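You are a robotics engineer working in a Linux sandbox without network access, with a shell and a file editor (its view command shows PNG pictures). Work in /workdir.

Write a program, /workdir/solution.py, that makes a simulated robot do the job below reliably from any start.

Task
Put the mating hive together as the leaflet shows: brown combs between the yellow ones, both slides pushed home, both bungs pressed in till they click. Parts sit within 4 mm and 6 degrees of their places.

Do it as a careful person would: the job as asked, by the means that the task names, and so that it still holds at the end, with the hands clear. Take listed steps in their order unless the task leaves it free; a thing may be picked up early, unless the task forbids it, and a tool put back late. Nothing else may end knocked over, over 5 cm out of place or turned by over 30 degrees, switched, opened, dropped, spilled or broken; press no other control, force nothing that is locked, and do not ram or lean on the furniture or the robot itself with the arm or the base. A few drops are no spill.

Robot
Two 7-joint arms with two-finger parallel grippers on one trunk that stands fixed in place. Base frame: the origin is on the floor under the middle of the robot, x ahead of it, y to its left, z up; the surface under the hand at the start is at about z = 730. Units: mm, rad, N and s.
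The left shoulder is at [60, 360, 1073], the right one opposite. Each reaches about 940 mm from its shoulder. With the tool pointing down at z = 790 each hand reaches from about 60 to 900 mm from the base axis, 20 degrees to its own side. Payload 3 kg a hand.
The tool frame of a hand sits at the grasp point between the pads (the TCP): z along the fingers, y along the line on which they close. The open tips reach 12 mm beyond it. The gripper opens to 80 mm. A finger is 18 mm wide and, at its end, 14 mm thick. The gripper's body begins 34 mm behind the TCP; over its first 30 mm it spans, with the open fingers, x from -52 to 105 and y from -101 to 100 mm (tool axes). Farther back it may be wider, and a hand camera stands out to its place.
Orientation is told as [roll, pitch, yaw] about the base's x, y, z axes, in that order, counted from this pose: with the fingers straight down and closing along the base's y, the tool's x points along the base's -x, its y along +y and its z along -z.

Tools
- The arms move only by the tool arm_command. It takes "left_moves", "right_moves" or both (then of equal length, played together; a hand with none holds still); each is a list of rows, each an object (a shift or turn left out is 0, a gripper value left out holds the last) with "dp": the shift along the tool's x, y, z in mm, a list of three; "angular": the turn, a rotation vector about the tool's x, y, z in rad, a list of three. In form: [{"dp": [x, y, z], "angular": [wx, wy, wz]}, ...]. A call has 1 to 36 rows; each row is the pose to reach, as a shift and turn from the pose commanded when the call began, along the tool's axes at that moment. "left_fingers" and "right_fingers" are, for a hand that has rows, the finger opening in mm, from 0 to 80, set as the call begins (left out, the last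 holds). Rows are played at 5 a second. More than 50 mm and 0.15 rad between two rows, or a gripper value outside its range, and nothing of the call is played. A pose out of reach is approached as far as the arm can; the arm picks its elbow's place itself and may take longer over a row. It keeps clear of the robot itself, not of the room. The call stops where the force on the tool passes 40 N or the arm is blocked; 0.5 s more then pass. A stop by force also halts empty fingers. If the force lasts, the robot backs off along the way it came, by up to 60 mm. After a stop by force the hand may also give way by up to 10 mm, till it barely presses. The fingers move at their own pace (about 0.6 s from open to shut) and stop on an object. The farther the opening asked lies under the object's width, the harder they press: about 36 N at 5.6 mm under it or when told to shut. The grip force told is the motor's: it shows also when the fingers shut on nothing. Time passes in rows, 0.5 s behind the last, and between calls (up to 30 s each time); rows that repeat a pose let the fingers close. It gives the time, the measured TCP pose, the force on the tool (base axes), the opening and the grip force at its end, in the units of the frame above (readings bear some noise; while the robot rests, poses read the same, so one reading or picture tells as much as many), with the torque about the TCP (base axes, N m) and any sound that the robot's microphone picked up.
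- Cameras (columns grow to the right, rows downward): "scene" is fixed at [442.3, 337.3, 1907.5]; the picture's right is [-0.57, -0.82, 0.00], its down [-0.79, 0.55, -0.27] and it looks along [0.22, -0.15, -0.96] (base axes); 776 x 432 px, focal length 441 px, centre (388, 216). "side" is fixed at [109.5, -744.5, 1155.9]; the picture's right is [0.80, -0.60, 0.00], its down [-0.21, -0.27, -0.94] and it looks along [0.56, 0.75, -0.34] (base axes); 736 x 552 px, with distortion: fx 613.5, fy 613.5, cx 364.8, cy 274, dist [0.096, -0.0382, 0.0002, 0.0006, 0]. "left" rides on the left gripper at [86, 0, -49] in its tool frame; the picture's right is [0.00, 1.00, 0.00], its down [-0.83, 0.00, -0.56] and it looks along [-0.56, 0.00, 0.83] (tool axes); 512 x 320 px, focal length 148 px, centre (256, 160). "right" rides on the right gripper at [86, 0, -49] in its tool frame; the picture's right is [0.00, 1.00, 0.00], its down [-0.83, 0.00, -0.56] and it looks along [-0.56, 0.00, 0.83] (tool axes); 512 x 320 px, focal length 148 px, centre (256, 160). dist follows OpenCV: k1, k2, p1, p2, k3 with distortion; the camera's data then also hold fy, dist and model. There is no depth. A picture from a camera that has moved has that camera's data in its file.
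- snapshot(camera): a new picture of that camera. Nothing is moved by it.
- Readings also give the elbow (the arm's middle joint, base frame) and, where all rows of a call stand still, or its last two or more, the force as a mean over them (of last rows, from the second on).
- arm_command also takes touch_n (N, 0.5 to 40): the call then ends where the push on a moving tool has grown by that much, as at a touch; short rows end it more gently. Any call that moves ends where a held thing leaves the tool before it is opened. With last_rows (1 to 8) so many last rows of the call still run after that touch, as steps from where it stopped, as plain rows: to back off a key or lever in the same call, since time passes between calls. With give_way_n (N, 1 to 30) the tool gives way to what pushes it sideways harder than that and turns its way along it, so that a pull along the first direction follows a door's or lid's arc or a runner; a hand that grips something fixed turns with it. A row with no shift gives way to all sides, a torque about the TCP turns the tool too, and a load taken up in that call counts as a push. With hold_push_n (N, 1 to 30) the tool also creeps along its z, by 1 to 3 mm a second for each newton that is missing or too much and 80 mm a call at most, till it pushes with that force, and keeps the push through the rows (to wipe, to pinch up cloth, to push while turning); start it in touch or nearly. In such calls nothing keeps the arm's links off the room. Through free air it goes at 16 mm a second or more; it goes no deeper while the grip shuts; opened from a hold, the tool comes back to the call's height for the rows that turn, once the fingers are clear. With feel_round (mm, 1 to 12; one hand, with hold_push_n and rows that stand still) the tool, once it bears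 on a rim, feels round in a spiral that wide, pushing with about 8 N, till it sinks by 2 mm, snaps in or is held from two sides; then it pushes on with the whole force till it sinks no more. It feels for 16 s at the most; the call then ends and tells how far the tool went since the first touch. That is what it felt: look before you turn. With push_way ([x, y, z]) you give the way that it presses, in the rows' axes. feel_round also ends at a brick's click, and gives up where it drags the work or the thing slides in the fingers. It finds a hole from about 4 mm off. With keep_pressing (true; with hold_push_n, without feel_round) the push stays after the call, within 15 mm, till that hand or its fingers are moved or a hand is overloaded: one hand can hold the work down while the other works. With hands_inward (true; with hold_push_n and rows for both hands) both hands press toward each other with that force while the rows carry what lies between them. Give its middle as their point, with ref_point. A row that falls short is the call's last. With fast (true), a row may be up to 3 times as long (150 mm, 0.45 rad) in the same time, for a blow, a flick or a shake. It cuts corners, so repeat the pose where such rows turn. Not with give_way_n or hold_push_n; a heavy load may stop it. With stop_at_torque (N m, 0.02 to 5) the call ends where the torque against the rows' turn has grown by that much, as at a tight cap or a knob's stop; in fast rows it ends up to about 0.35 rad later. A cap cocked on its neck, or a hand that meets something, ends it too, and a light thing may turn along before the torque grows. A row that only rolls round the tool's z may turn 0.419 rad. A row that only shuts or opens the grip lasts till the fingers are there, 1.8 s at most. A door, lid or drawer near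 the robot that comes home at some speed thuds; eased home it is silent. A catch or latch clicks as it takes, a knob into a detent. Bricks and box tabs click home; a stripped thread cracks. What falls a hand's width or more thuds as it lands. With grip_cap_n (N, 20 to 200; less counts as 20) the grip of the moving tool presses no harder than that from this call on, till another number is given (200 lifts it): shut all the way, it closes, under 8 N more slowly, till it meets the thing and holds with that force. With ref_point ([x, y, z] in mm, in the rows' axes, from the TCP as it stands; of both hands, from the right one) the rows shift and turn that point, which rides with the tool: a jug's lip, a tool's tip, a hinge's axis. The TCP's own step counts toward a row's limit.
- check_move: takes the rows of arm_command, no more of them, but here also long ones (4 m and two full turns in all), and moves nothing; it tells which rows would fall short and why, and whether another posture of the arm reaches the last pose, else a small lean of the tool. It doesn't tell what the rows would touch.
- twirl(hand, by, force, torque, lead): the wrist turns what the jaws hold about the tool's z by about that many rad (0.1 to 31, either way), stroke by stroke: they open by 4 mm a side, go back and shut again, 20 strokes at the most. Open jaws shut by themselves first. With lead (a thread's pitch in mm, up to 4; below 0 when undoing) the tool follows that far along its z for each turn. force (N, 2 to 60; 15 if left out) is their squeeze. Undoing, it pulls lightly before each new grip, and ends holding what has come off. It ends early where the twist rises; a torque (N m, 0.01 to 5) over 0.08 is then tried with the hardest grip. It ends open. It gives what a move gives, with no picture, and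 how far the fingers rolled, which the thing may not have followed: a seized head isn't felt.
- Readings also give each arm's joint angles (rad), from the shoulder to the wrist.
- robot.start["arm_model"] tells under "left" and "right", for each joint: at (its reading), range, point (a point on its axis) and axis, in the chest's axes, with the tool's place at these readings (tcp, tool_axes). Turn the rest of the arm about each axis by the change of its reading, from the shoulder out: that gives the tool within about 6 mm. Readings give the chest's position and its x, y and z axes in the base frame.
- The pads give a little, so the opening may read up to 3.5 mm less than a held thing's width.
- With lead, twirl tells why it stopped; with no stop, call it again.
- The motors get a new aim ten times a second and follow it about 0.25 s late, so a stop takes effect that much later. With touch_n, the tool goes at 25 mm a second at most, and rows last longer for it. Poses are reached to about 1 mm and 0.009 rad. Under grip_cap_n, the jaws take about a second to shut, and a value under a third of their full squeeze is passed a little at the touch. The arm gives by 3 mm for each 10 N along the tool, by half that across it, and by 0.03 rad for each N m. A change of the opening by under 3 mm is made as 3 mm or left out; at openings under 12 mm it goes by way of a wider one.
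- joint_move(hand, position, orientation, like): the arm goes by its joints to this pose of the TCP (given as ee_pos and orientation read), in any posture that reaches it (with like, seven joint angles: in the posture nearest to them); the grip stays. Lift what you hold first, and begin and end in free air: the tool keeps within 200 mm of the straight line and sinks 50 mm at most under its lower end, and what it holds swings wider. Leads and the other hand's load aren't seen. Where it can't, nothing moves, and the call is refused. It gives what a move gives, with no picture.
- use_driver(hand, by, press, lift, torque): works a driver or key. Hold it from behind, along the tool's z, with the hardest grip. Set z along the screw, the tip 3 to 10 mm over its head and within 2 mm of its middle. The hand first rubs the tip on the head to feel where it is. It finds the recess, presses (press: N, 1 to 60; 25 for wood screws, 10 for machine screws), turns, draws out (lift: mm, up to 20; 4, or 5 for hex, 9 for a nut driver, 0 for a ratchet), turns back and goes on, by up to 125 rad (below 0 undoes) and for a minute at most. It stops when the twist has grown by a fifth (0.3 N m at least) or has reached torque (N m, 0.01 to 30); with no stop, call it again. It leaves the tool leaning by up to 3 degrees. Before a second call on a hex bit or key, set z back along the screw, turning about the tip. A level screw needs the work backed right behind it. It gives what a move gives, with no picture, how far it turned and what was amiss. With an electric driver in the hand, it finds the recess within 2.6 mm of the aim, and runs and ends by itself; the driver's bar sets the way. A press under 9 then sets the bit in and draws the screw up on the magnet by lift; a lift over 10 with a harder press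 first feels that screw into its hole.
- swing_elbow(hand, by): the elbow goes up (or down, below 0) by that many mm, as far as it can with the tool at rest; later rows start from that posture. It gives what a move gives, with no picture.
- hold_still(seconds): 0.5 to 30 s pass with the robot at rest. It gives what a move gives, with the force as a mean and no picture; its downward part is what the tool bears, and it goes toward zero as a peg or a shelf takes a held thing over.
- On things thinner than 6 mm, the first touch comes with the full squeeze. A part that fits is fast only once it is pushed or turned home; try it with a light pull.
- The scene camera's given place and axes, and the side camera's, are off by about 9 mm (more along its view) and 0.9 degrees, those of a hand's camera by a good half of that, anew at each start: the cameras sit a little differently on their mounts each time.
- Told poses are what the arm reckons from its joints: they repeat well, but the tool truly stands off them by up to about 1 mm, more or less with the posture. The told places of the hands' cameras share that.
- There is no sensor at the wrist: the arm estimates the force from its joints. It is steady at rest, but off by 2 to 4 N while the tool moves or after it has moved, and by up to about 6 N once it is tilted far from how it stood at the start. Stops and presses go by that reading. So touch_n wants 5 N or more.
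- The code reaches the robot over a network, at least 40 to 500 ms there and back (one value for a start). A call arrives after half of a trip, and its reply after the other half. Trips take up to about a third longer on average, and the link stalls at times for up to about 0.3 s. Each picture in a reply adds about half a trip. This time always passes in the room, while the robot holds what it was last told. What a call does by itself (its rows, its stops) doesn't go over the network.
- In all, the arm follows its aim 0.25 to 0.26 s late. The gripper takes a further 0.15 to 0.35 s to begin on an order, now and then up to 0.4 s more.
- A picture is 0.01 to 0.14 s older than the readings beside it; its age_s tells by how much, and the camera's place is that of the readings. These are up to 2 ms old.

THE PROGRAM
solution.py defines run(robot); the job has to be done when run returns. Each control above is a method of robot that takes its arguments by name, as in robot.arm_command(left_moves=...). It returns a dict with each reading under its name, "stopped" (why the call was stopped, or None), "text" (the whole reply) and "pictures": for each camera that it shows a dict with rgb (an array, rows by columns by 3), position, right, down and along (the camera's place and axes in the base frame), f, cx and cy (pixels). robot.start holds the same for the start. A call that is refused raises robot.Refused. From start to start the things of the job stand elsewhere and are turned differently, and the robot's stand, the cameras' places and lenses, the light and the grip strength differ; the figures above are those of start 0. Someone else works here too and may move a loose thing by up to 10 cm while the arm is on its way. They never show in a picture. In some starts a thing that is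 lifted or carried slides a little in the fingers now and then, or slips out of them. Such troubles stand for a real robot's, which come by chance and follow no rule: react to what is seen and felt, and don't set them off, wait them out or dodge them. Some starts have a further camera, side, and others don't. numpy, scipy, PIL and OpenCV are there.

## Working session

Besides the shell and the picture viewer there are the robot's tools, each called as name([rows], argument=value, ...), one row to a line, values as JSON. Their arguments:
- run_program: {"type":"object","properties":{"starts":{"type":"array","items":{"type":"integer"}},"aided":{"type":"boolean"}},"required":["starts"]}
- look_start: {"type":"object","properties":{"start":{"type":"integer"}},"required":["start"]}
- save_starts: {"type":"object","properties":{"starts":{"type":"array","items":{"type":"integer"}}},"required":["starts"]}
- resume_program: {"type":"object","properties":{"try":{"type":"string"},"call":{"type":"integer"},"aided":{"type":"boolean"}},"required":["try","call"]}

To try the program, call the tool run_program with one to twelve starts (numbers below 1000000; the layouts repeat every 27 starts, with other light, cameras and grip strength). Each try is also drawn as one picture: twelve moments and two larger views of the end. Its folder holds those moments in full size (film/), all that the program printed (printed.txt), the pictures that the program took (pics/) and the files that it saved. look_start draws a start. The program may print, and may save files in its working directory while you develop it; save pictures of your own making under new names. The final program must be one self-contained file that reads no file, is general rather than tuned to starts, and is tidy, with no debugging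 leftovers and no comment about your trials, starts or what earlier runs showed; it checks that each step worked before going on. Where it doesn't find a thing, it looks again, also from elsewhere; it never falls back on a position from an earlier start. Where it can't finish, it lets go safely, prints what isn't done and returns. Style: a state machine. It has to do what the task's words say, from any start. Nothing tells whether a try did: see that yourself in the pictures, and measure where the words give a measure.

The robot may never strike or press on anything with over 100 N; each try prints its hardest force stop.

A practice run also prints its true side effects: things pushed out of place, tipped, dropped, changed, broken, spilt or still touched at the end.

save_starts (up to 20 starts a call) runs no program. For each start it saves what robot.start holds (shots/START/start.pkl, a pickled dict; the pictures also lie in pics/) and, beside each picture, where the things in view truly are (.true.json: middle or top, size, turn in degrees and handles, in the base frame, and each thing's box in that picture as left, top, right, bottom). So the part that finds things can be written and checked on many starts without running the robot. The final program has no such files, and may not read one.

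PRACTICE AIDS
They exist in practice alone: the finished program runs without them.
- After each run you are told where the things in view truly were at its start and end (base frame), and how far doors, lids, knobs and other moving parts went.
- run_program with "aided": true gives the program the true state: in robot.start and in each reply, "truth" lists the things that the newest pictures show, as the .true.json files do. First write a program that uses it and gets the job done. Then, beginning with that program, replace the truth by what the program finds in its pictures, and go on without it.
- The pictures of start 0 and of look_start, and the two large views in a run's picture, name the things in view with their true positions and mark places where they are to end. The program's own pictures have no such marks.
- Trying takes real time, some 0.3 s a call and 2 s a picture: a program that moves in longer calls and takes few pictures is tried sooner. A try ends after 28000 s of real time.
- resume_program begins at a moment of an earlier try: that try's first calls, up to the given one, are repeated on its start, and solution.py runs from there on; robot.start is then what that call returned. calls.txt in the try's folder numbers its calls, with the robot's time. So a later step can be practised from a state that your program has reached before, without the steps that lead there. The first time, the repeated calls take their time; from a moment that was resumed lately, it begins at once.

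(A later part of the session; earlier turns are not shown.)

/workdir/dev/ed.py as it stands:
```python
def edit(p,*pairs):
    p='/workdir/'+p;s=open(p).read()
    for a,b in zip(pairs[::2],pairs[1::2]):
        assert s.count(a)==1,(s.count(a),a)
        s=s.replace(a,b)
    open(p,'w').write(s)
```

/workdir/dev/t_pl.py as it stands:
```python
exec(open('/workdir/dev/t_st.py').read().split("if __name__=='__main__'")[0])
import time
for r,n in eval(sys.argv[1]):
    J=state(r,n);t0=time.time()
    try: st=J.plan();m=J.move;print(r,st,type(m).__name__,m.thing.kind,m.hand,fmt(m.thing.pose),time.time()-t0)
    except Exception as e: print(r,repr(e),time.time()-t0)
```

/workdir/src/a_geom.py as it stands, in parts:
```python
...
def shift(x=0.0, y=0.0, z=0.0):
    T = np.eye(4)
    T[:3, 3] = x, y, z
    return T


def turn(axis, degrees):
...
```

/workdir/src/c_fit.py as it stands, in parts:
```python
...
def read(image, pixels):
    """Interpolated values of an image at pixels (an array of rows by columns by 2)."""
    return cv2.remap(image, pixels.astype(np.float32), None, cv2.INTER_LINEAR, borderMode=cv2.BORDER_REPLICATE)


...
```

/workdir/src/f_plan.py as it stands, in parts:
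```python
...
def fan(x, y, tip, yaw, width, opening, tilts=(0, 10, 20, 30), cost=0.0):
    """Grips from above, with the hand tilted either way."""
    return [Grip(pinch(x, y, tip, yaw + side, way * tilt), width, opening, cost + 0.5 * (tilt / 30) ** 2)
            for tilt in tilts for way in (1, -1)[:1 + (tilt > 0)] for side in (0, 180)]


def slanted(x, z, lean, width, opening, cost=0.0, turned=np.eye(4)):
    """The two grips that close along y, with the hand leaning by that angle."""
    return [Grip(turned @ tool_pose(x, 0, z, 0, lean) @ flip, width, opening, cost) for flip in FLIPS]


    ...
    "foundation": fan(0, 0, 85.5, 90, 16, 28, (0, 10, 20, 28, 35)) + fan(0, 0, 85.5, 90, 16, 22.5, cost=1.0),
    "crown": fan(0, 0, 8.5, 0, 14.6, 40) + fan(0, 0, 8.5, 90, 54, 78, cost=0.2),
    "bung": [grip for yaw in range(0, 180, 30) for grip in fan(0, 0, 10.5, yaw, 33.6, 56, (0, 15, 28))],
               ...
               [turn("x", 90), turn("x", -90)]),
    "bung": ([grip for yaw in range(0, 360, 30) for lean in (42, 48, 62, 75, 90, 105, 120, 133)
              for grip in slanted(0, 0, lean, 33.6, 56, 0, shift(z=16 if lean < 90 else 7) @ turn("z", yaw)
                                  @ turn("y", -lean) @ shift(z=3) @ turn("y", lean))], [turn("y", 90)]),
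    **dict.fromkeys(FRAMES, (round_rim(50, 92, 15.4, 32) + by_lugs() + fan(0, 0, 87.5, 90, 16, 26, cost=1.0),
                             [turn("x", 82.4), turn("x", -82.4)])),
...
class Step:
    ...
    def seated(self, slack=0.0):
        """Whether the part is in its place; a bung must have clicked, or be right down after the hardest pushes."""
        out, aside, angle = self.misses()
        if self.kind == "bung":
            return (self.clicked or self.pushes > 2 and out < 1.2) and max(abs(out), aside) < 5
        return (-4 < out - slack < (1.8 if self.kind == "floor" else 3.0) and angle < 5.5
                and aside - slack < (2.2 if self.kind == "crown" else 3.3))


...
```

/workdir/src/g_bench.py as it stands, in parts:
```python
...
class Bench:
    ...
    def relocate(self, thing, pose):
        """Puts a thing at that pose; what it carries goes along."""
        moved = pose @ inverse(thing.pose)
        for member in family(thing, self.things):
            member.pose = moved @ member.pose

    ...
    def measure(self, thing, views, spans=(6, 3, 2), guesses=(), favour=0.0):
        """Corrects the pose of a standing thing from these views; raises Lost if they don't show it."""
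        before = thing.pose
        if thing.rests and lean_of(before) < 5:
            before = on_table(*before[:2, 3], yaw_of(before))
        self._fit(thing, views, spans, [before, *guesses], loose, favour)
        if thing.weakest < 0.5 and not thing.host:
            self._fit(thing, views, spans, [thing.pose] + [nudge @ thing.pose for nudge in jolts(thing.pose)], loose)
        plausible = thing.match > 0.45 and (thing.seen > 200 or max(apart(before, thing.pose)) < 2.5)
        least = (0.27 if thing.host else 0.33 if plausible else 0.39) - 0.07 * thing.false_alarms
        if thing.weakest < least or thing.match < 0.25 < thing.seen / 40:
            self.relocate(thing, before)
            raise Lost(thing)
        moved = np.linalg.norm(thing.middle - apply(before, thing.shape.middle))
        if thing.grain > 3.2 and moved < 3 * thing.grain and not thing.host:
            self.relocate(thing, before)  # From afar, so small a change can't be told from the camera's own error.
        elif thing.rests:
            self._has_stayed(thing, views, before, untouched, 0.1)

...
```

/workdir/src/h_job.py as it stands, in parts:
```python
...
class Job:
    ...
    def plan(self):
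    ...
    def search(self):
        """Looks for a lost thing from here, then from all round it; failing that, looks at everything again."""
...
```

```bash
cd /workdir && cat > dev/t_crown.py <<'E'
import re,glob,sys,numpy as np
np.set_printoptions(precision=1,suppress=True,linewidth=200)
def vec(s): return np.array([float(x) for x in s.replace(',',' ').split()])
for f in sorted(glob.glob('/workdir/runs/0[23][0-9]_*/log.txt')):
    if f.split('/')[3][:3]<sys.argv[1]: continue
    L=open(f).read().split('\n');plan=None
    for i,l in enumerate(L):
        if l.startswith('   plan crown'): plan=l
        if l.startswith('RELEASE [crown') and plan:
            held=[x for x in L[:i] if 'crown(held)' in x][-1];mv=[x for x in L[:i] if x.startswith('     #')][-2:]
            aft=[x for x in L[i:i+12] if x.startswith('   see') and ' crown' in x][:1];rel=L[i+1]
            miss=[x for x in L[i:i+16] if 'miss crown' in x][:1]
            if not aft or 'err' not in held or 'err' not in aft[0]: continue
            e0=vec(re.search(r'err\[(.*?)\]',held)[1]);e1=vec(re.search(r'err\[(.*?)\]',aft[0])[1]);d=vec(re.search(r' d\[(.*?)\]',aft[0])[1])
            p=[vec(re.search(r'\[([-\d., ]+)\] F',x)[1]) for x in mv+[rel]];F=vec(re.search(r'F\[(.*?)\]',mv[-1])[1])
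            print(f.split('/')[3],plan.split()[2][0],re.search(r'op(\S+)',mv[-1])[1],plan[-7:],'errheld',e0[:2],'hand',(p[1]-p[0]),(p[2]-p[1])[:2],'F',F,'trueshift',(d-e1+e0)[:2],miss[0][14:] if miss else '')
E
python dev/t_crown.py 026
```

```text
026_start17 l 55.7 tilt 10 errheld [-1.6  0.5] hand [ 0.1  0.1 -1.2] [-0.1  0.1] F [-1.3  0.2  5. ] trueshift [0.1 0.8] out 0.7 aside 0.4 deg 0.2 True
026_start17 r 15.6  tilt 0 errheld [-0.1 -1. ] hand [ 0.7 -0.1 -1.9] [-0.4  0. ] F [-0.5  1.3  1.8] trueshift [1.3 0. ] out 0.4 aside 0.5 deg 0.4 True
026_start17 r 15.6  tilt 0 errheld [-1.8 -0.8] hand [ 0.6  1.1 -1.9] [-0.1  0. ] F [0.3 0.3 3.5] trueshift [ 0.2 -0.2] out 0.6 aside 1.2 deg 0.3 True
027_start14 l 16.0  tilt 0 errheld [-0.   0.9] hand [-0.9  0.4 -2.1] [0. 0.] F [-1.3 -1.   5.4] trueshift [-0.1 -0.4] out 0.8 aside 0.4 deg 0.3 True
027_start5 l 55.8 tilt 10 errheld [-0.4 -0.7] hand [-0.2 -0.7 -2.5] [0.1 0. ] F [-0.2  1.2  2.1] trueshift [-0.3 -0.5] out 0.1 aside 0.7 deg 0.2 True
028_start55 l 55.8 tilt 10 errheld [-0.7 -0. ] hand [ 0.3 -0.1 -2.4] [-0.2 -0.1] F [-1.4 -0.2  2.3] trueshift [-0.5  4. ] out -0.1 aside 3.8 deg 0.3 False
028_start55 l 15.6 tilt 10 errheld [0.4 0.7] hand [ 0.5  0.8 -2.3] [ 0.  -0.2] F [-0.7  1.3  0. ] trueshift [ 1.4 -0.8] out -0.3 aside 1.3 deg 0.2 True
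028_start56 l 15.7  tilt 0 errheld [ 0.2 -0.6] hand [ 0.3  0.  -1.6] [-0.4 -0.1] F [0.6 0.9 1.5] trueshift [ 1.5 -0.2] out 0.0 aside 1.1 deg 0.3 True
028_start65 l 16.0  tilt 0 errheld [-0.1  0.8] hand [ 0.1 -0.4 -2.2] [0.  0.1] F [ 2.7 -1.3  4.1] trueshift [-0.9 -0.6] out 0.9 aside 1.5 deg 0.2 True
028_start71 l 55.8 tilt 10 errheld [-0.7  0.3] hand [ 0.1 -0.2 -1.5] [-0.1  0.2] F [0.  0.8 3.4] trueshift [ 0.2 -0.8] out 0.0 aside 0.9 deg 0.3 True
028_start72 l 15.7  tilt 0 errheld [0.2 0.9] hand [ 0.1 -0.9 -1.6] [-0.1  0.1] F [-0.3  0.9  1.5] trueshift [0.8 0. ] out 0.5 aside 0.2 deg 0.4 True
028_start75 l 55.6  tilt 0 errheld [1.6 0.3] hand [-0.2 -0.1 -0.9] [0. 0.] F [-1.6  0.4  2.9] trueshift [0.3 0.1] out 1.1 aside 0.3 deg 0.4 True
029_start19 l 15.8 tilt 30 errheld [ 0.6 -0.7] hand [ 0.4 -0.3 -5.8] [0.2 0.2] F [0.3 3.8 1.8] trueshift [0.5 0.8] 
029_start20 l 55.6 tilt 10 errheld [-0.9  1.5] hand [0.3 1.2 0. ] [-0.5 -0.8] F [-0.1  1.   3. ] trueshift [ 1.5 -1. ] 
029_start4 l 15.8 tilt 30 errheld [-0.9  0. ] hand [ 0.4  1.2 -1.5] [0. 0.] F [-0.4  0.3  4.4] trueshift [-0.3 -0.2] out 0.8 aside 0.3 deg 0.1 True
029_start8 l 55.9 tilt 20 errheld [ 0.5 -0.1] hand [ 0.1  0.2 -0.8] [-0.1  0.1] F [-1.7  0.   4.6] trueshift [-0.3  0.3] out 3.1 aside 0.5 deg 1.1 False
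029_start8 r 55.9 tilt 10 errheld [-2.1 -0.4] hand [ 0.3  0.4 -1. ] [ 0.1 -0.1] F [-2.  -2.   6.1] trueshift [ 0.  -0.4] out 3.3 aside 1.7 deg 1.3 False
030_start16 l 55.7 tilt 10 errheld [1.1 0. ] hand [ 0.1 -1.  -1.1] [-0.2 -0.1] F [-3.4  2.1  3.8] trueshift [0.5 0.1] out 0.5 aside 1.0 deg 0.3 True
030_start19 l 15.8 tilt 10 errheld [ 0. -0.] hand [-0.3 -0.2 -0.6] [0.  0.2] F [-0.3  1.   5.3] trueshift [-0.7  1.1] out 1.7 aside 0.8 deg 0.7 True
030_start4 l 55.8 tilt 10 errheld [-0.5 -0.2] hand [-0.2 -0.5 -1. ] [-0.1 -0.4] F [-0.9  1.5  2.5] trueshift [0.1 2.6] out 0.3 aside 2.0 deg 0.1 True
030_start8 l 55.9 tilt 10 errheld [-0.9  0.4] hand [ 0.3 -0.2 -1.2] [-0.1  0. ] F [-0.9  1.3  4.3] trueshift [-0.4  0.3] out 0.7 aside 0.9 deg 0.3 True
031_start20 l 55.6 tilt 10 errheld [-1.6 -0.7] hand [-0.1 -0.1 -0.8] [0. 0.] F [ 0.3 -0.4  4.1] trueshift [0.2 0. ] out 0.8 aside 1.1 deg 0.1 True
031_start22 l 15.6 tilt 30 errheld [0.1 2.5] hand [-0.2 -0.3 -2. ] [-0.1  0.1] F [-0.7 -3.2  4.9] trueshift [0.3 0.3] out 0.3 aside 0.4 deg 0.1 True
031_start22 r 55.6 tilt 20 errheld [-1.5 -0. ] hand [ 0.3  0.1 -0.5] [-0.1 -0.3] F [-1.2 -0.2  2.7] trueshift [-0.2  0.3] out 1.4 aside 0.9 deg 0.6 True
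032_start74 l 55.8  tilt 0 errheld [ 0.2 -0.1] hand [ 0.2  0.  -0.9] [-0.1  0. ] F [-0.1  1.1  5.5] trueshift [-0.1  0.1] out 0.9 aside 0.2 deg 0.4 True
032_start74 l 15.6  tilt 0 errheld [0.2 0.7] hand [ 0.4 -0.4 -0.8] [0. 0.] F [-1.1  0.1  4.5] trueshift [0.6 0.3] out 0.8 aside 0.7 deg 0.3 True
032_start76 l 15.8  tilt 0 errheld [0.2 0.2] hand [ 0.  -0.1 -2.7] [ 0.3 -0.5] F [-2.5 -1.1  2.1] trueshift [-0.1  0.2] out 0.2 aside 0.5 deg 0.1 True
032_start77 l 15.7 tilt 10 errheld [0.3 0.6] hand [ 0.3 -0.2 -1.7] [-0.1 -0.1] F [-0.3  0.7 -0.8] trueshift [-0.4  0.2] out 0.0 aside 0.8 deg 0.1 True
032_start79 l 56.0 tilt 10 errheld [0.5 0. ] hand [-0.1  0.7 -3.3] [-0.4 -0.3] F [-0.8 -2.2  6.1] trueshift [ 1.7 -2.5] out -0.1 aside 2.7 deg 1.1 False
032_start79 r 15.6  tilt 0 errheld [-1.8  0.3] hand [ 0.3  0.1 -2. ] [0.2 0.2] F [-2.9  0.4  2. ] trueshift [ 2.7 -0.1] out 0.2 aside 3.7 deg 0.8 False
032_start79 r 15.6  tilt 0 errheld [-1.5  1.3] hand [-0.5  0.2 -2.6] [-0.1  0. ] F [1.7 0.7 1.5] trueshift [-0.6  0.8] out -0.2 aside 0.7 deg 0.4 True
032_start80 l 55.7 tilt 10 errheld [ 0.4 -0. ] hand [ 0.2 -0.1 -1.3] [ 0.1 -0.1] F [0.2 0.4 3.4] trueshift [-0.3  0.2] out 0.2 aside 0.8 deg 0.4 True
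032_start81 l 15.6 tilt 10 errheld [-0.5  0.1] hand [ 0.8  0.1 -1.1] [0.  0.1] F [-2.4  1.1  1.6] trueshift [ 0.1 -0.1] out 0.3 aside 0.4 deg 0.1 True
032_start83 l 15.7  tilt 0 errheld [-0.   1.1] hand [ 0.3  0.  -0.7] [-0.1  0. ] F [-1.8 -0.3  3.6] trueshift [-0.3 -0.1] out 0.5 aside 0.3 deg 0.1 True
032_start85 l 55.8 tilt 10 errheld [-0.7  0.7] hand [ 0.   0.  -1.6] [-0.1  0.2] F [-1.3 -1.4  2.1] trueshift [-0.1  0.1] out -0.1 aside 0.9 deg 0.5 True
032_start87 l 15.6  tilt 0 errheld [0.4 0.8] hand [-0.2  0.6 -1.1] [-0.1  0.2] F [-0.7 -1.8  3. ] trueshift [0.2 0.5] out 0.2 aside 0.6 deg 0.1 True
032_start89 l 55.7 tilt 10 errheld [ 0.3 -0.4] hand [ 0.1 -0.4 -0.9] [0. 0.] F [0.  0.8 4.1] trueshift [0.3 0.3] out 0.4 aside 0.4 deg 0.1 True
032_start89 r 15.8  tilt 0 errheld [-0.1  0.6] hand [ 0.5  0.3 -2.1] [-0.3 -0.9] F [1.5 0.3 1.2] trueshift [-7.5 -0.3] 
032_start89 r 15.7  tilt 0 errheld [0.8 1.6] hand [ 0.  -0.3 -1.6] [-0.1 -0.1] F [ 1.3 -0.3  2.8] trueshift [0.  0.3] out 0.3 aside 1.1 deg 0.3 True
032_start91 l 55.9 tilt 10 errheld [ 0.1 -0.8] hand [ 0.3 -0.4 -2. ] [0.3 0.1] F [-0.3  2.6  4.6] trueshift [ 0.2 -5.7] out 4.5 aside 4.7 deg 1.4 False
032_start91 l 55.9 tilt 20 errheld [ 0.4 -1.1] hand [ 0.5 -0.5 -1.2] [-0.1 -0.2] F [-1.4 -0.3  5.7] trueshift [-1.1 -0.7] out 0.6 aside 0.6 deg 0.6 True
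```

```bash
cd /workdir && dev/lg 032_start89 343 22 | cut -c1-170; echo; dev/lg 032_start79 118 40 | cut -c1-170; echo; grep -n -B12 -A12 "feeder isn't where" runs/032_start74/log.txt | cut -c1-170 | head -50
```

```text
CHOOSE [yellow frame by the entrance] #346 634s cpu70
PLAN [yellow frame by the grid] #346 634s cpu70
yellow frame by the grid: it may be a little off its place, but cant be reached to mend that
CHOOSE [yellow frame by the grid] #346 634s cpu71
PLAN [crown board] #346 634s cpu71
   plan crown left (836.0 414.2 730.0 y-115.9 l0.0) -> (740.7 -31.7 855.0 y-95.0 l0.0) grip [ 0.  0. 23.] tilt 10
APPROACH [crown board] #346 634s cpu71
     #348 646s l 20r {fingers: 78.0} [835.8, 414.9, 823.6] F[1.0, 0.3, -1.3] op79.7  
   see v[349, 350] crown m0.78 w0.73 n350 g0.8 d[ 1.1 -1.2  0. ] 0.1deg err[ 2.2 -1.   0. ] yaw-115/64 tilt0
GRIP [crown board] #350 646s cpu71
     #351 648s l 6r  [837.5, 413.6, 780.8] F[0.2, -0.5, 0.1] op79.7  
   see v[352] crown m0.72 w0.62 n312 g0.6 d[ 0.5 -0.2  0. ] 0.0deg err[ 2.7 -1.2  0. ] yaw-115/64 tilt0
     #353 651s l 13r {touch_n: 9} [837.1, 412.8, 753.3] F[1.3, 0.3, 0.2] op79.7  
     #354 653s l 4r {fingers: 0.0} [837.1, 412.8, 753.1] F[0.3, 0.5, 1.2] op55.7  
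CARRY [crown board] #354 653s cpu71
     #355 655s l 8r  [837.9, 412.4, 774.6] F[0.6, 0.0, -3.1] op55.7  
     #356 661s l 27r  [739.7, -31.9, 896.7] F[1.1, 0.8, -2.0] op55.7  
INSERT [crown board] #356 661s cpu71
   see v[357, 358] crown(held) m0.55 w0.41 n335 g0.6 d[-0.5 -0.7 -0.1] 0.6deg err[ 3.6 -0.7  0.8] yaw-94/85 tilt0
   see v[357, 358] body m0.68 w0.59 n334 g0.7 d[1.  0.4 0. ] 0.0deg err[1.2 1.3 0.5] yaw-94/-95 tilt0
     #359 664s l 6r {touch_n: 9} [740.4, -30.6, 884.4] F[1.1, -1.3, -0.8] op55.7  
     #360 665s l 2r {touch_n: 9} [740.4, -30.6, 884.5] F[1.1, -1.2, -0.7] op55.7  

RELEASE [queen grid] #127 240s cpu28
     #128 241s r 4r {fingers: 24.0} [727.6, -70.9, 842.1] F[0.0, 1.5, 0.2] op24.0  
     #129 243s r 7r  [728.0, -71.7, 887.0] F[-0.2, 2.3, -1.6] op24.0  
CHECK [queen grid] #129 243s cpu28
   see v[130, 131] body m0.64 w0.52 n690 g0.8 d[-0.3  0.3  0. ] 0.0deg err[-1.7  2.1  0.4] yaw-90/-90 tilt0
   see v[130, 131] grid m0.45 w0.45 n91 g0.7 d[0.5 1.8 0.3] 1.7deg err[-0.5  2.8 -1.6] yaw90/-90 tilt0
   miss grid out -0.5 aside 3.5 deg 1.7 False
     #132 246s r 7r  [727.7, -71.7, 936.7] F[-1.1, 0.1, -1.2] op24.0  
   see v[133, 134] body m0.67 w0.57 n1415 g0.9 d[ 0.1 -0.2 -0.1] 0.0deg err[-1.6  1.9  0.3] yaw-90/-90 tilt0
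   see v[133, 134] grid m0.51 w0.49 n221 g0.9 d[0.  0.3 0.4] 0.4deg err[-0.4  2.9 -1.3] yaw89/-90 tilt0
   miss grid out -0.1 aside 4.0 deg 1.9 False
queen grid: it isnt home
RECOVER [queen grid] #134 246s cpu29
   TRUE [(grid, [730.0, -71.0, 800.0], -90.0, 0)]
     #136 249s r 8r  [727.4, -71.6, 1007.0] F[0.7, 0.3, -0.5] op24.0  
CHOOSE [queen grid] #136 249s cpu29
PLAN [queen grid] #136 249s cpu29
   plan grid right (729.8 -66.5 746.7 y89.9 l1.8) -> (728.9 -70.3 746.9 y89.7 l0.0) grip [ 0.  0. 95.] tilt 0
APPROACH [queen grid] #136 249s cpu30
     #138 259s r 36r {fingers: 24.0} [728.8, -69.4, 910.9] F[-0.3, -0.6, -0.3] op24.0  q-0.3,1.1
   see v[139, 140] body m0.69 w0.57 n897 g1.0 d[ 1.3 -0.2  0. ] 0.2deg err[-0.3  1.7  0.4] yaw-90/-90 tilt0
   see v[139, 140] grid m0.48 w0.46 n96 g1.1 d[ 0.5 -1.2  0.2] 2.3deg err[ 1.7  1.5 -1.1] yaw89/-90 tilt0
GRIP [queen grid] #140 259s cpu30
     #141 261s r 6r  [731.9, -69.2, 869.4] F[0.3, 1.1, -0.2] op24.0  
   see v[142] body m0.68 w0.51 n732 g0.7 d[ 0.   0.5 -0. ] 0.0deg err[-0.3  2.3  0.4] yaw-90/-90 tilt0
   see v[142] grid m0.59 w0.44 n78 g0.8 d[ 0.4 -0.6 -0. ] 2.4deg err[ 2.1  1.4 -1.1] yaw87/-90 tilt0
     #143 265s r 13r {touch_n: 9} [732.3, -68.4, 841.8] F[-0.5, 0.8, 0.8] op24.0  
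     #144 267s r 4r {fingers: 0.0} [732.4, -69.2, 841.7] F[-0.7, -1.6, -0.8] op4.0  
CARRY [queen grid] #144 267s cpu31
     #145 269s r 8r  [732.3, -68.4, 862.7] F[-3.1, 1.8, -3.3] op4.0  
     #146 271s r 8r  [730.7, -69.7, 962.2] F[0.6, -0.6, -1.5] op4.0  q-0.3,1.1
INSERT [queen grid] #146 271s cpu31
   see v[147, 148] grid(held) m0.70 w0.66 n153 g0.8 d[-2.4 -0.6  0.8] 0.3deg err[-1.   1.8 -1.4] yaw89/-91 tilt0
   see v[147, 148] body m0.67 w0.58 n812 g1.3 d[-0.   0.5  0.1] 0.9deg err[-0.3  0.7  0.5] yaw-91/-91 tilt0
     #149 274s r 8r {touch_n: 9} [731.5, -69.9, 940.6] F[-0.2, 1.5, -0.8] op4.0  q-0.3,1.1
     #150 274s r 2r {touch_n: 9} [731.5, -70.3, 940.7] F[0.9, 1.4, -0.6] op4.0  q-0.3,1.1
   see v[151, 152] grid(held) m0.69 w0.61 n147 g0.8 d[ 0. -0.  0.] 0.0deg err[-0.9  1.3 -1.9] yaw88/-91 tilt1
   see v[151, 152] body m0.72 w0.62 n854 g1.1 d[ 0.4 -0.  -0. ] 0.1deg err[0.1 0.7 0.4] yaw-91/-91 tilt0
     #153 278s r 11r {touch_n: 8} [731.6, -69.9, 929.6] F[0.1, 0.8, -0.1] op4.0  q-0.3,1.1
   see v[154, 155] grid(held) m0.67 w0.61 n139 g0.8 d[ 0.  0. -0.] 0.0deg err[-0.9  0.8 -2. ] yaw88/-91 tilt0

289-   see v[217, 218] grid m0.35 w0.31 n136 g0.8 d[-0.3 -0.6  0. ] 0.6deg err[ 0.4 -1.8 -0.5] yaw89/-90 tilt0
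290-   miss grid out 0.5 aside 0.7 deg 0.6 True
291-   miss grid out 0.5 aside 0.7 deg 0.6 True
292-CHOOSE [queen grid] #218 478s cpu57
293-PLAN [feeder] #218 478s cpu57
294-   plan feeder right (645.1 -458.7 730.0 y144.0 l0.0) -> (730.6 -108.4 746.9 y90.2 l0.1) grip [ 0.  0. 91.] tilt 0
295-APPROACH [feeder] #218 478s cpu57
296-     #219 482s r 15r {'right_fingers': 30.0} [645.8, -459.4, 889.7] F[-0.2, 0.9, -0.4] op29.9  
297-   see v[220, 221] feeder m0.64 w0.52 n261 g1.1 d[-0.6 -0.4 -0. ] 0.1deg err[-0.4 -1.2  0.2] yaw144/144 tilt0
298-GRIP [feeder] #221 482s cpu57
299-     #222 484s r 6r  [645.2, -459.6, 848.4] F[1.2, 0.3, -0.6] op29.9  
300-   see v[223] feeder m0.47 w0.29 n221 g0.8 d[-0.  0. -0.] 0.0deg err[-0.4 -1.1  0.2] yaw144/144 tilt0
301:feeder: the feeder isn't where it was
302-RECOVER [feeder] #223 484s cpu58
303-   TRUE [('feeder', [645.0, -458.0, 779.0], 144.0, 0)]
304-     #225 487s r 8r  [645.4, -459.7, 918.4] F[0.8, -0.4, -1.1] op29.9  
305-SEARCH [feeder] #225 487s cpu58
306-   miss floor out 0.0 aside 0.0 deg 0.0 True
307-   miss gate out -0.0 aside 0.0 deg 0.0 True
308-   miss grid out 0.0 aside 0.0 deg 0.0 True
309-   found feeder (644.3 -459.1 730.0 y144.2 l0.0) m0.68 w0.59 err[-0.7 -1.1  0.2] yaw144/144 tilt0
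310-CHOOSE [feeder] #227 487s cpu58
311-PLAN [feeder] #227 487s cpu58
312-   plan feeder right (644.3 -459.1 730.0 y144.2 l0.0) -> (730.6 -108.4 746.9 y90.2 l0.1) grip [ 0.  0. 91.] tilt 0
313-APPROACH [feeder] #227 487s cpu58
```

```bash
cd /workdir && cat src/c_fit.py
```

```text
# -------------------------------------------------------------------- seeing

class View:
    """One picture, its camera, and where the hands were when it was taken."""

    def __init__(self, camera, picture, mounts, tools, openings):
        self.camera, self.mounts, self.tools, self.openings = camera, mounts, tools, openings
        self.rgb = cv2.GaussianBlur(np.asarray(picture["rgb"], np.float32), (0, 0), 0.5)
        self.told = frame(picture["position"], np.array([picture[k] for k in ("right", "down", "along")]).T)
        self.f, self.centre = picture["f"], np.array([picture["cx"], picture["cy"]]) - 0.5
        self.size = np.array(self.rgb.shape[1::-1])

    @property
    def pose(self):
        return self.told @ self.mounts[self.camera]

    def project(self, points):
        """Pixels of base-frame points, and which of them lie in the picture."""
        local = apply(inverse(self.pose), points)
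        pixels = local[..., :2] / np.maximum(local[..., 2:], 1) * self.f + self.centre
        return pixels, (local[..., 2] > 15) & ((pixels > 3) & (pixels < self.size - 4)).all(-1)

    def rays(self, pixels):
        return unit(np.c_[(pixels - self.centre) / self.f, np.ones(len(pixels))] @ self.pose[:3, :3].T)

    def place(self, thing):
        return self.tools[thing.hand] @ thing.pose if thing.hand else thing.pose

    def cast(self, things, pixels):
        """Range, colour and surface normal that the models predict at these pixels."""
        origin, ways = self.pose[:3, 3], self.rays(pixels)
        reach = (TABLE - origin[2]) / np.minimum(ways[:, 2], -1e-6)
        ground = origin + ways * reach[:, None]
        bench = (abs(ground[:, 0] - 900) < 360) & (abs(ground[:, 1]) < 560)
        colour, normal = np.where(bench, COLOURS.index("table"), COLOURS.index("any")), np.tile(UP, (len(ways), 1))
        reach += 10
        bodies = [(thing.shape, self.place(thing)) for thing in things]
        for hand in HANDS:
            bodies += hand_bodies(self.tools[hand], self.openings[hand], hand != self.camera)
        for shape, pose in bodies:
            t, face = shape.cast(apply(inverse(pose), origin), ways @ pose[:3, :3])
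            hit = t < reach
            reach[hit], colour[hit] = t[hit], shape.colours[shape.owner[face[hit]]]
            normal[hit] = shape.planes[face[hit], :3] @ pose[:3, :3].T
        return reach, colour, normal

    @cached_property
    def masks(self):
        """For each pixel: whether no hand hides it, and whether the bench lies behind it."""
        coarse = np.stack(np.meshgrid(*(np.arange(1.5, n, 4) for n in self.size)), -1)
        colour = self.cast([], coarse.reshape(-1, 2))[1].reshape(coarse.shape[:2])
        free = cv2.erode((colour != ROBOT).astype(np.float32), np.ones((3, 3)))
        return [cv2.resize(mask, tuple(self.size), interpolation=cv2.INTER_NEAREST) for mask in (free, free * (colour == 0))]

    @cached_property
    def logs(self):
        """Each pixel's colour against the bench's, in the terms of the paints."""
        logs = np.log(self.rgb + 6) @ TO_PAINT.astype(np.float32)
        bench = cv2.blur(logs, (2, 2))[2::4, 2::4][self.masks[1][2::4, 2::4] > 0]
        typical = np.array([4.2, 0.46, -0.47])
        for width in (0.15, 0.08, 0.05, 0.05):
            weight = np.exp(-0.5 * (((bench - typical) / [6 * width, width, 1.5 * width]) ** 2).sum(1))
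            typical = (weight @ bench + typical) / (weight.sum() + 1)
        return logs - typical.astype(np.float32)

    @cached_property
    def paints(self):
        """For each pixel: how likely each paint is, and last its brightness."""
        odds = [np.exp(-0.5 * (((self.logs - np.float32(mean)) / np.float32(spread)) ** 2).sum(2))
                for mean, spread in PAINTS.values()]
        rivals = sum(odds[:COLOURS.index("brown")]) + 0.01
        return [np.minimum(layer / rivals, 1) for layer in odds] + [self.logs[..., 0].copy()]


def read(image, pixels):
    """Interpolated values of an image at pixels (an array of rows by columns by 2)."""
    return cv2.remap(image, pixels.astype(np.float32), None, cv2.INTER_LINEAR, borderMode=cv2.BORDER_REPLICATE)


def hue_weighted(contrast):
    """Shade changes brightness but hardly the hue, so the hue counts for more."""
    grey = contrast.mean(-1, keepdims=True)
    return grey + 2.5 * (contrast - grey)


class Edges:
    """The model edges of one thing that a view should show, and the picture's edges next to each."""

    def __init__(self, view, thing, things, span):
        self.view, self.thing = view, thing
        shape, pose, eye = thing.shape, view.place(thing), view.pose[:3, 3]
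        points = apply(pose, shape.edge_points)
        pixels, inside = view.project(points)
        along = view.project(apply(pose, shape.edge_points + 0.1 * shape.edge_ways))[0] - pixels
        facing = np.einsum("nkj,nj->nk", shape.edge_sides, apply(inverse(pose), eye) - shape.edge_points) > 0
        sharp = (shape.edge_sides[:, 0] * shape.edge_sides[:, 1]).sum(1) < 0.85
        pitch = np.linalg.norm(along, axis=1) * 10 * shape.spacing
        index = np.flatnonzero(inside & facing.any(1) & (sharp | ~facing.all(1)) & (shape.edge_lots * 3 < pitch))
        across = unit(along[index]) @ np.array([[0, 1], [-1, 0]])
        pixels = pixels[index]
        reach, colour, normal = view.cast(things, np.vstack([pixels - 0.8 * across, pixels + 0.8 * across, pixels]))
        reach, colour, normal = reach.reshape(3, -1), colour.reshape(3, -1), normal.reshape(3, -1, 3)
        depth = np.linalg.norm(points[index] - eye, axis=1)
        differ = (colour[0] != colour[1]) | ((normal[0] * normal[1]).sum(1) < 0.85)
        keep = (reach[2] > depth - 1.0) & (reach[:2].max(0) > depth - 8) & differ & (colour != ROBOT).all(0)
        self.index, self.across, self.pixels = index[keep], across[keep], pixels[keep]
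        self.points, self.colours = shape.edge_points[self.index], colour[:2, keep]
        self.trust = np.where(self.colours[0] != self.colours[1], 1.0, 0.5)
        if len(self.index):
            self._search(span)

    def _search(self, span):
        steps = np.arange(-span - 1.5, span + 1.6, 0.5)
        line = self.pixels[:, None] + steps[:, None] * self.across[:, None]
        along = (self.across @ np.array([[0, -1], [1, 0]]))[:, None]
        profile = sum(read(self.view.rgb, line + k * along) for k in (-1, 0, 1)) / 3
        rise = profile[:, 4:] + profile[:, 3:-1] - profile[:, 1:-3] - profile[:, :-4]
        contrast = hue_weighted(rise / (2 * profile.mean(1, keepdims=True) + 30))
        strength = np.linalg.norm(contrast, axis=2)
        expected = hue_weighted(TINTS[self.colours[1]] - TINTS[self.colours[0]])
        known = np.nan_to_num(np.linalg.norm(expected, axis=1)) > 0.2
        agree = np.einsum("nsc,nc->ns", unit(contrast), unit(np.nan_to_num(expected)))
        merit = strength / (strength + 0.15) * np.where(known[:, None], np.clip(0.55 + agree, 0.08, 1), 0.8)
        before, here, after = strength[:, :-2], strength[:, 1:-1], strength[:, 2:]
        merit = np.where((here > before) & (here >= after) & (here > 0.04), merit[:, 1:-1], 0)
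        place = steps[3:-3] + 0.25 * np.clip((before - after) / np.minimum(before - 2 * here + after, -1e-9), -1, 1)
        best = np.argsort(-merit, axis=1)[:, :5]
        self.merits, self.offsets = np.take_along_axis(merit, best, 1), np.take_along_axis(place, best, 1)

    def pull(self, blur):
        """How far each model edge should move across itself (px), how sure that is, and its slopes."""
        view, thing = self.view, self.thing
        to_camera = inverse(view.pose) @ view.place(thing)
        local = apply(to_camera, self.points)
        pixels = local[:, :2] / local[:, 2:] * view.f + view.centre
        misses = self.offsets - ((pixels - self.pixels) * self.across).sum(1, keepdims=True)
        odds = self.merits ** 2 * np.exp(-0.5 * (misses / blur) ** 2)
        total = odds.sum(1)
        miss = (odds * misses).sum(1) / (total + 1e-12)
        slope = np.c_[self.across, -(self.across * local[:, :2]).sum(1) / local[:, 2]] * view.f / local[:, 2:]
        own = slope @ to_camera[:3, :3]
        by_pose = np.c_[own, np.cross(self.points - thing.shape.middle, own)]
        return miss, self.trust * total / (total + 0.12), by_pose, -np.c_[slope, np.cross(local, slope)]


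def stiffness(pose, shift_spread, turn_spread):
    """A prior on a pose, in its own axes, from spreads (mm, degrees) along and about the outer axes."""
    axes = np.kron(np.eye(2), pose[:3, :3])
    spread = np.r_[np.broadcast_to(shift_spread, 3), np.radians(np.broadcast_to(turn_spread, 3))]
    return axes.T @ np.diag(spread ** -2.0) @ axes


def fit(priors, views, things, spans=(6, 3, 2), cameras=()):
    """Moves the things in priors (thing: stiffness), and the named cameras' mounts, onto the pictures' edges."""
    loose = list(priors)
    centres = [shift(*thing.shape.middle) for thing in loose]
    anchors = [inverse(thing.pose @ centre) for thing, centre in zip(loose, centres)]
    slot = {key: slice(6 * k, 6 * k + 6) for k, key in enumerate(loose + list(cameras))}
    mounts = views[0].mounts
    for span in spans:
        groups = [Edges(view, thing, things, span) for view in views for thing in loose]
        groups = [group for group in groups if len(group.index)]
        for blur in np.geomspace(span / 2, max(span / 5, 0.6), 6):
            A, b = np.zeros((6 * len(slot), 6 * len(slot))), np.zeros(6 * len(slot))
            for thing, anchor, centre in zip(loose, anchors, centres):
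                A[slot[thing], slot[thing]] = priors[thing]
                b[slot[thing]] = -priors[thing] @ untwist(anchor @ thing.pose @ centre)
            for camera in cameras:
                A[slot[camera], slot[camera]] = stiffness(np.eye(4), 5, 0.6)
                b[slot[camera]] = -A[slot[camera], slot[camera]] @ untwist(mounts[camera])
            for group in groups:
                miss, weight, slopes, by_camera = group.pull(blur)
                where = np.r_[slot[group.thing]]
                if group.view.camera in cameras:
                    slopes, where = np.c_[slopes, by_camera], np.r_[where, slot[group.view.camera]]
                weighted = slopes.T * weight / (2 * blur) ** 2
                A[np.ix_(where, where)] += weighted @ slopes
                b[where] += weighted @ miss
            step = np.linalg.solve(A, b)
            for thing, centre in zip(loose, centres):
                thing.pose = thing.pose @ centre @ twist(step[slot[thing]]) @ inverse(centre)
            for camera in cameras:
                mounts[camera] = mounts[camera] @ twist(step[slot[camera]])
    for thing in loose:
        grade(thing, [group for group in groups if group.thing is thing])


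def grade(thing, groups):
    """Notes how many of a thing's edges should show, what share of them does, that share for the worst direction,
    and how many millimetres a pixel covers there."""
    expected, met = np.zeros((2, 3, 3))
    sharpness = 1e-6
    for group in groups:
        _, weight, slopes, _ = group.pull(0.8)
        ways = unit(slopes[:, :3])
        expected += ways.T * group.trust @ ways
        met += ways.T * weight @ ways
        sharpness += weight @ (slopes[:, :3] ** 2).sum(1)
    thing.seen = np.trace(expected)
    thing.match = np.trace(met) / max(thing.seen, 8)
    thing.grain = np.sqrt(np.trace(met) / sharpness)
    thing.weakest = np.linalg.eigvals(np.linalg.solve(expected + 6 * np.eye(3), met + 3 * np.eye(3))).real.min()
```

```bash
cd /workdir && export OMP_NUM_THREADS=1 && python - <<'E'
exec(open('dev/ed.py').read())
edit('src/f_plan.py','"crown": fan(0, 0, 8.5, 0, 14.6, 40) + fan(0, 0, 8.5, 90, 54, 78, cost=0.2),','"crown": fan(0, 0, 11.5, 0, 14.6, 40) + fan(0, 0, 11.5, 90, 54, 78, cost=0.2),',
'''                and aside - slack < (2.2 if self.kind == "crown" else 3.3))''','''                and aside - slack < {"crown": 2.2, "grid": 5.0}.get(self.kind, 3.3))''',
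'''    "bung": ([grip for yaw in range(0, 360, 30) for lean in (42, 48, 62, 75, 90, 105, 120, 133)
              for grip in slanted(0, 0, lean, 33.6, 56, 0, shift(z=16 if lean < 90 else 7) @ turn("z", yaw)
                                  @ turn("y", -lean) @ shift(z=3) @ turn("y", lean))], [turn("y", 90)]),''',
'''    "bung": ([grip for yaw in range(0, 360, 30) for lean in (42, 48, 62, 75, 90, 105, 120, 133)
              for grip in slanted(0, 0, lean, 33.6, 56, 0, shift(z=16 if lean < 90 else 7) @ turn("z", yaw)
                                  @ turn("y", -lean) @ shift(z=3) @ turn("y", lean))]
             + [grip for yaw in range(0, 180, 15) for grip in fan(0, 0, 13, yaw, 33.6, 44, (0, 20), 1.0)], [turn("y", 90)]),''')
edit('src/g_bench.py','''        if thing.grain > 3.2 and moved < 3 * thing.grain and not thing.host:
            self.relocate(thing, before)  # From afar, so small a change can't be told from the camera's own error.''',
'''        if thing.seen < 15 or thing.grain > 3.2 and moved < 3 * thing.grain and not thing.host:
            self.relocate(thing, before)  # Too little of it shows, or too far off, to tell this from the camera's own error.''')
E
python dev/t_pl.py "[('031_start20',291),('032_start79',484)]"; grep -h "see .* n[0-9] \|see .* n1[0-4] " runs/032*/log.txt | cut -c1-150 | grep -v " n0 " | head -30
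```

```text
031_start20 Trouble('no way to do it') 2.976670503616333
032_start79 State.APPROACH Transfer bung right (622.4 -400.6 746.1 y-26.0 l92.3) 11.555880784988403
   see v[290, 291] gate m0.00 w0.50 n8 g1.2 d[ 0.  0. -0.] 0.0deg err[-0.6 -1.2 -1.6] yaw-90/-90 tilt0
   see v[378, 379] gate m0.00 w0.50 n5 g1.3 d[-0. -0.  0.] 0.0deg err[-0.8 -0.5 -1.5] yaw-90/-90 tilt0
   see v[308, 309] gate m0.00 w0.50 n8 g1.2 d[ 0. -0.  0.] 0.0deg err[-0.6 -0.2 -1.5] yaw-94/-95 tilt2
   see v[405, 406] gate m0.00 w0.50 n6 g1.4 d[-0.  0.  0.] 0.0deg err[ 0.   0.5 -1.5] yaw-94/-95 tilt2
   see v[261, 262] gate m0.41 w0.42 n7 g1.3 d[-0.3 -1.1 14.7] 0.3deg err[-1.7 -0.4 13.1] yaw-90/-90 tilt2
```

```bash
cd /workdir && ./mk2 "dict(calls=1400, sb=12, clock=3200)"
```

```text
(no output)
```

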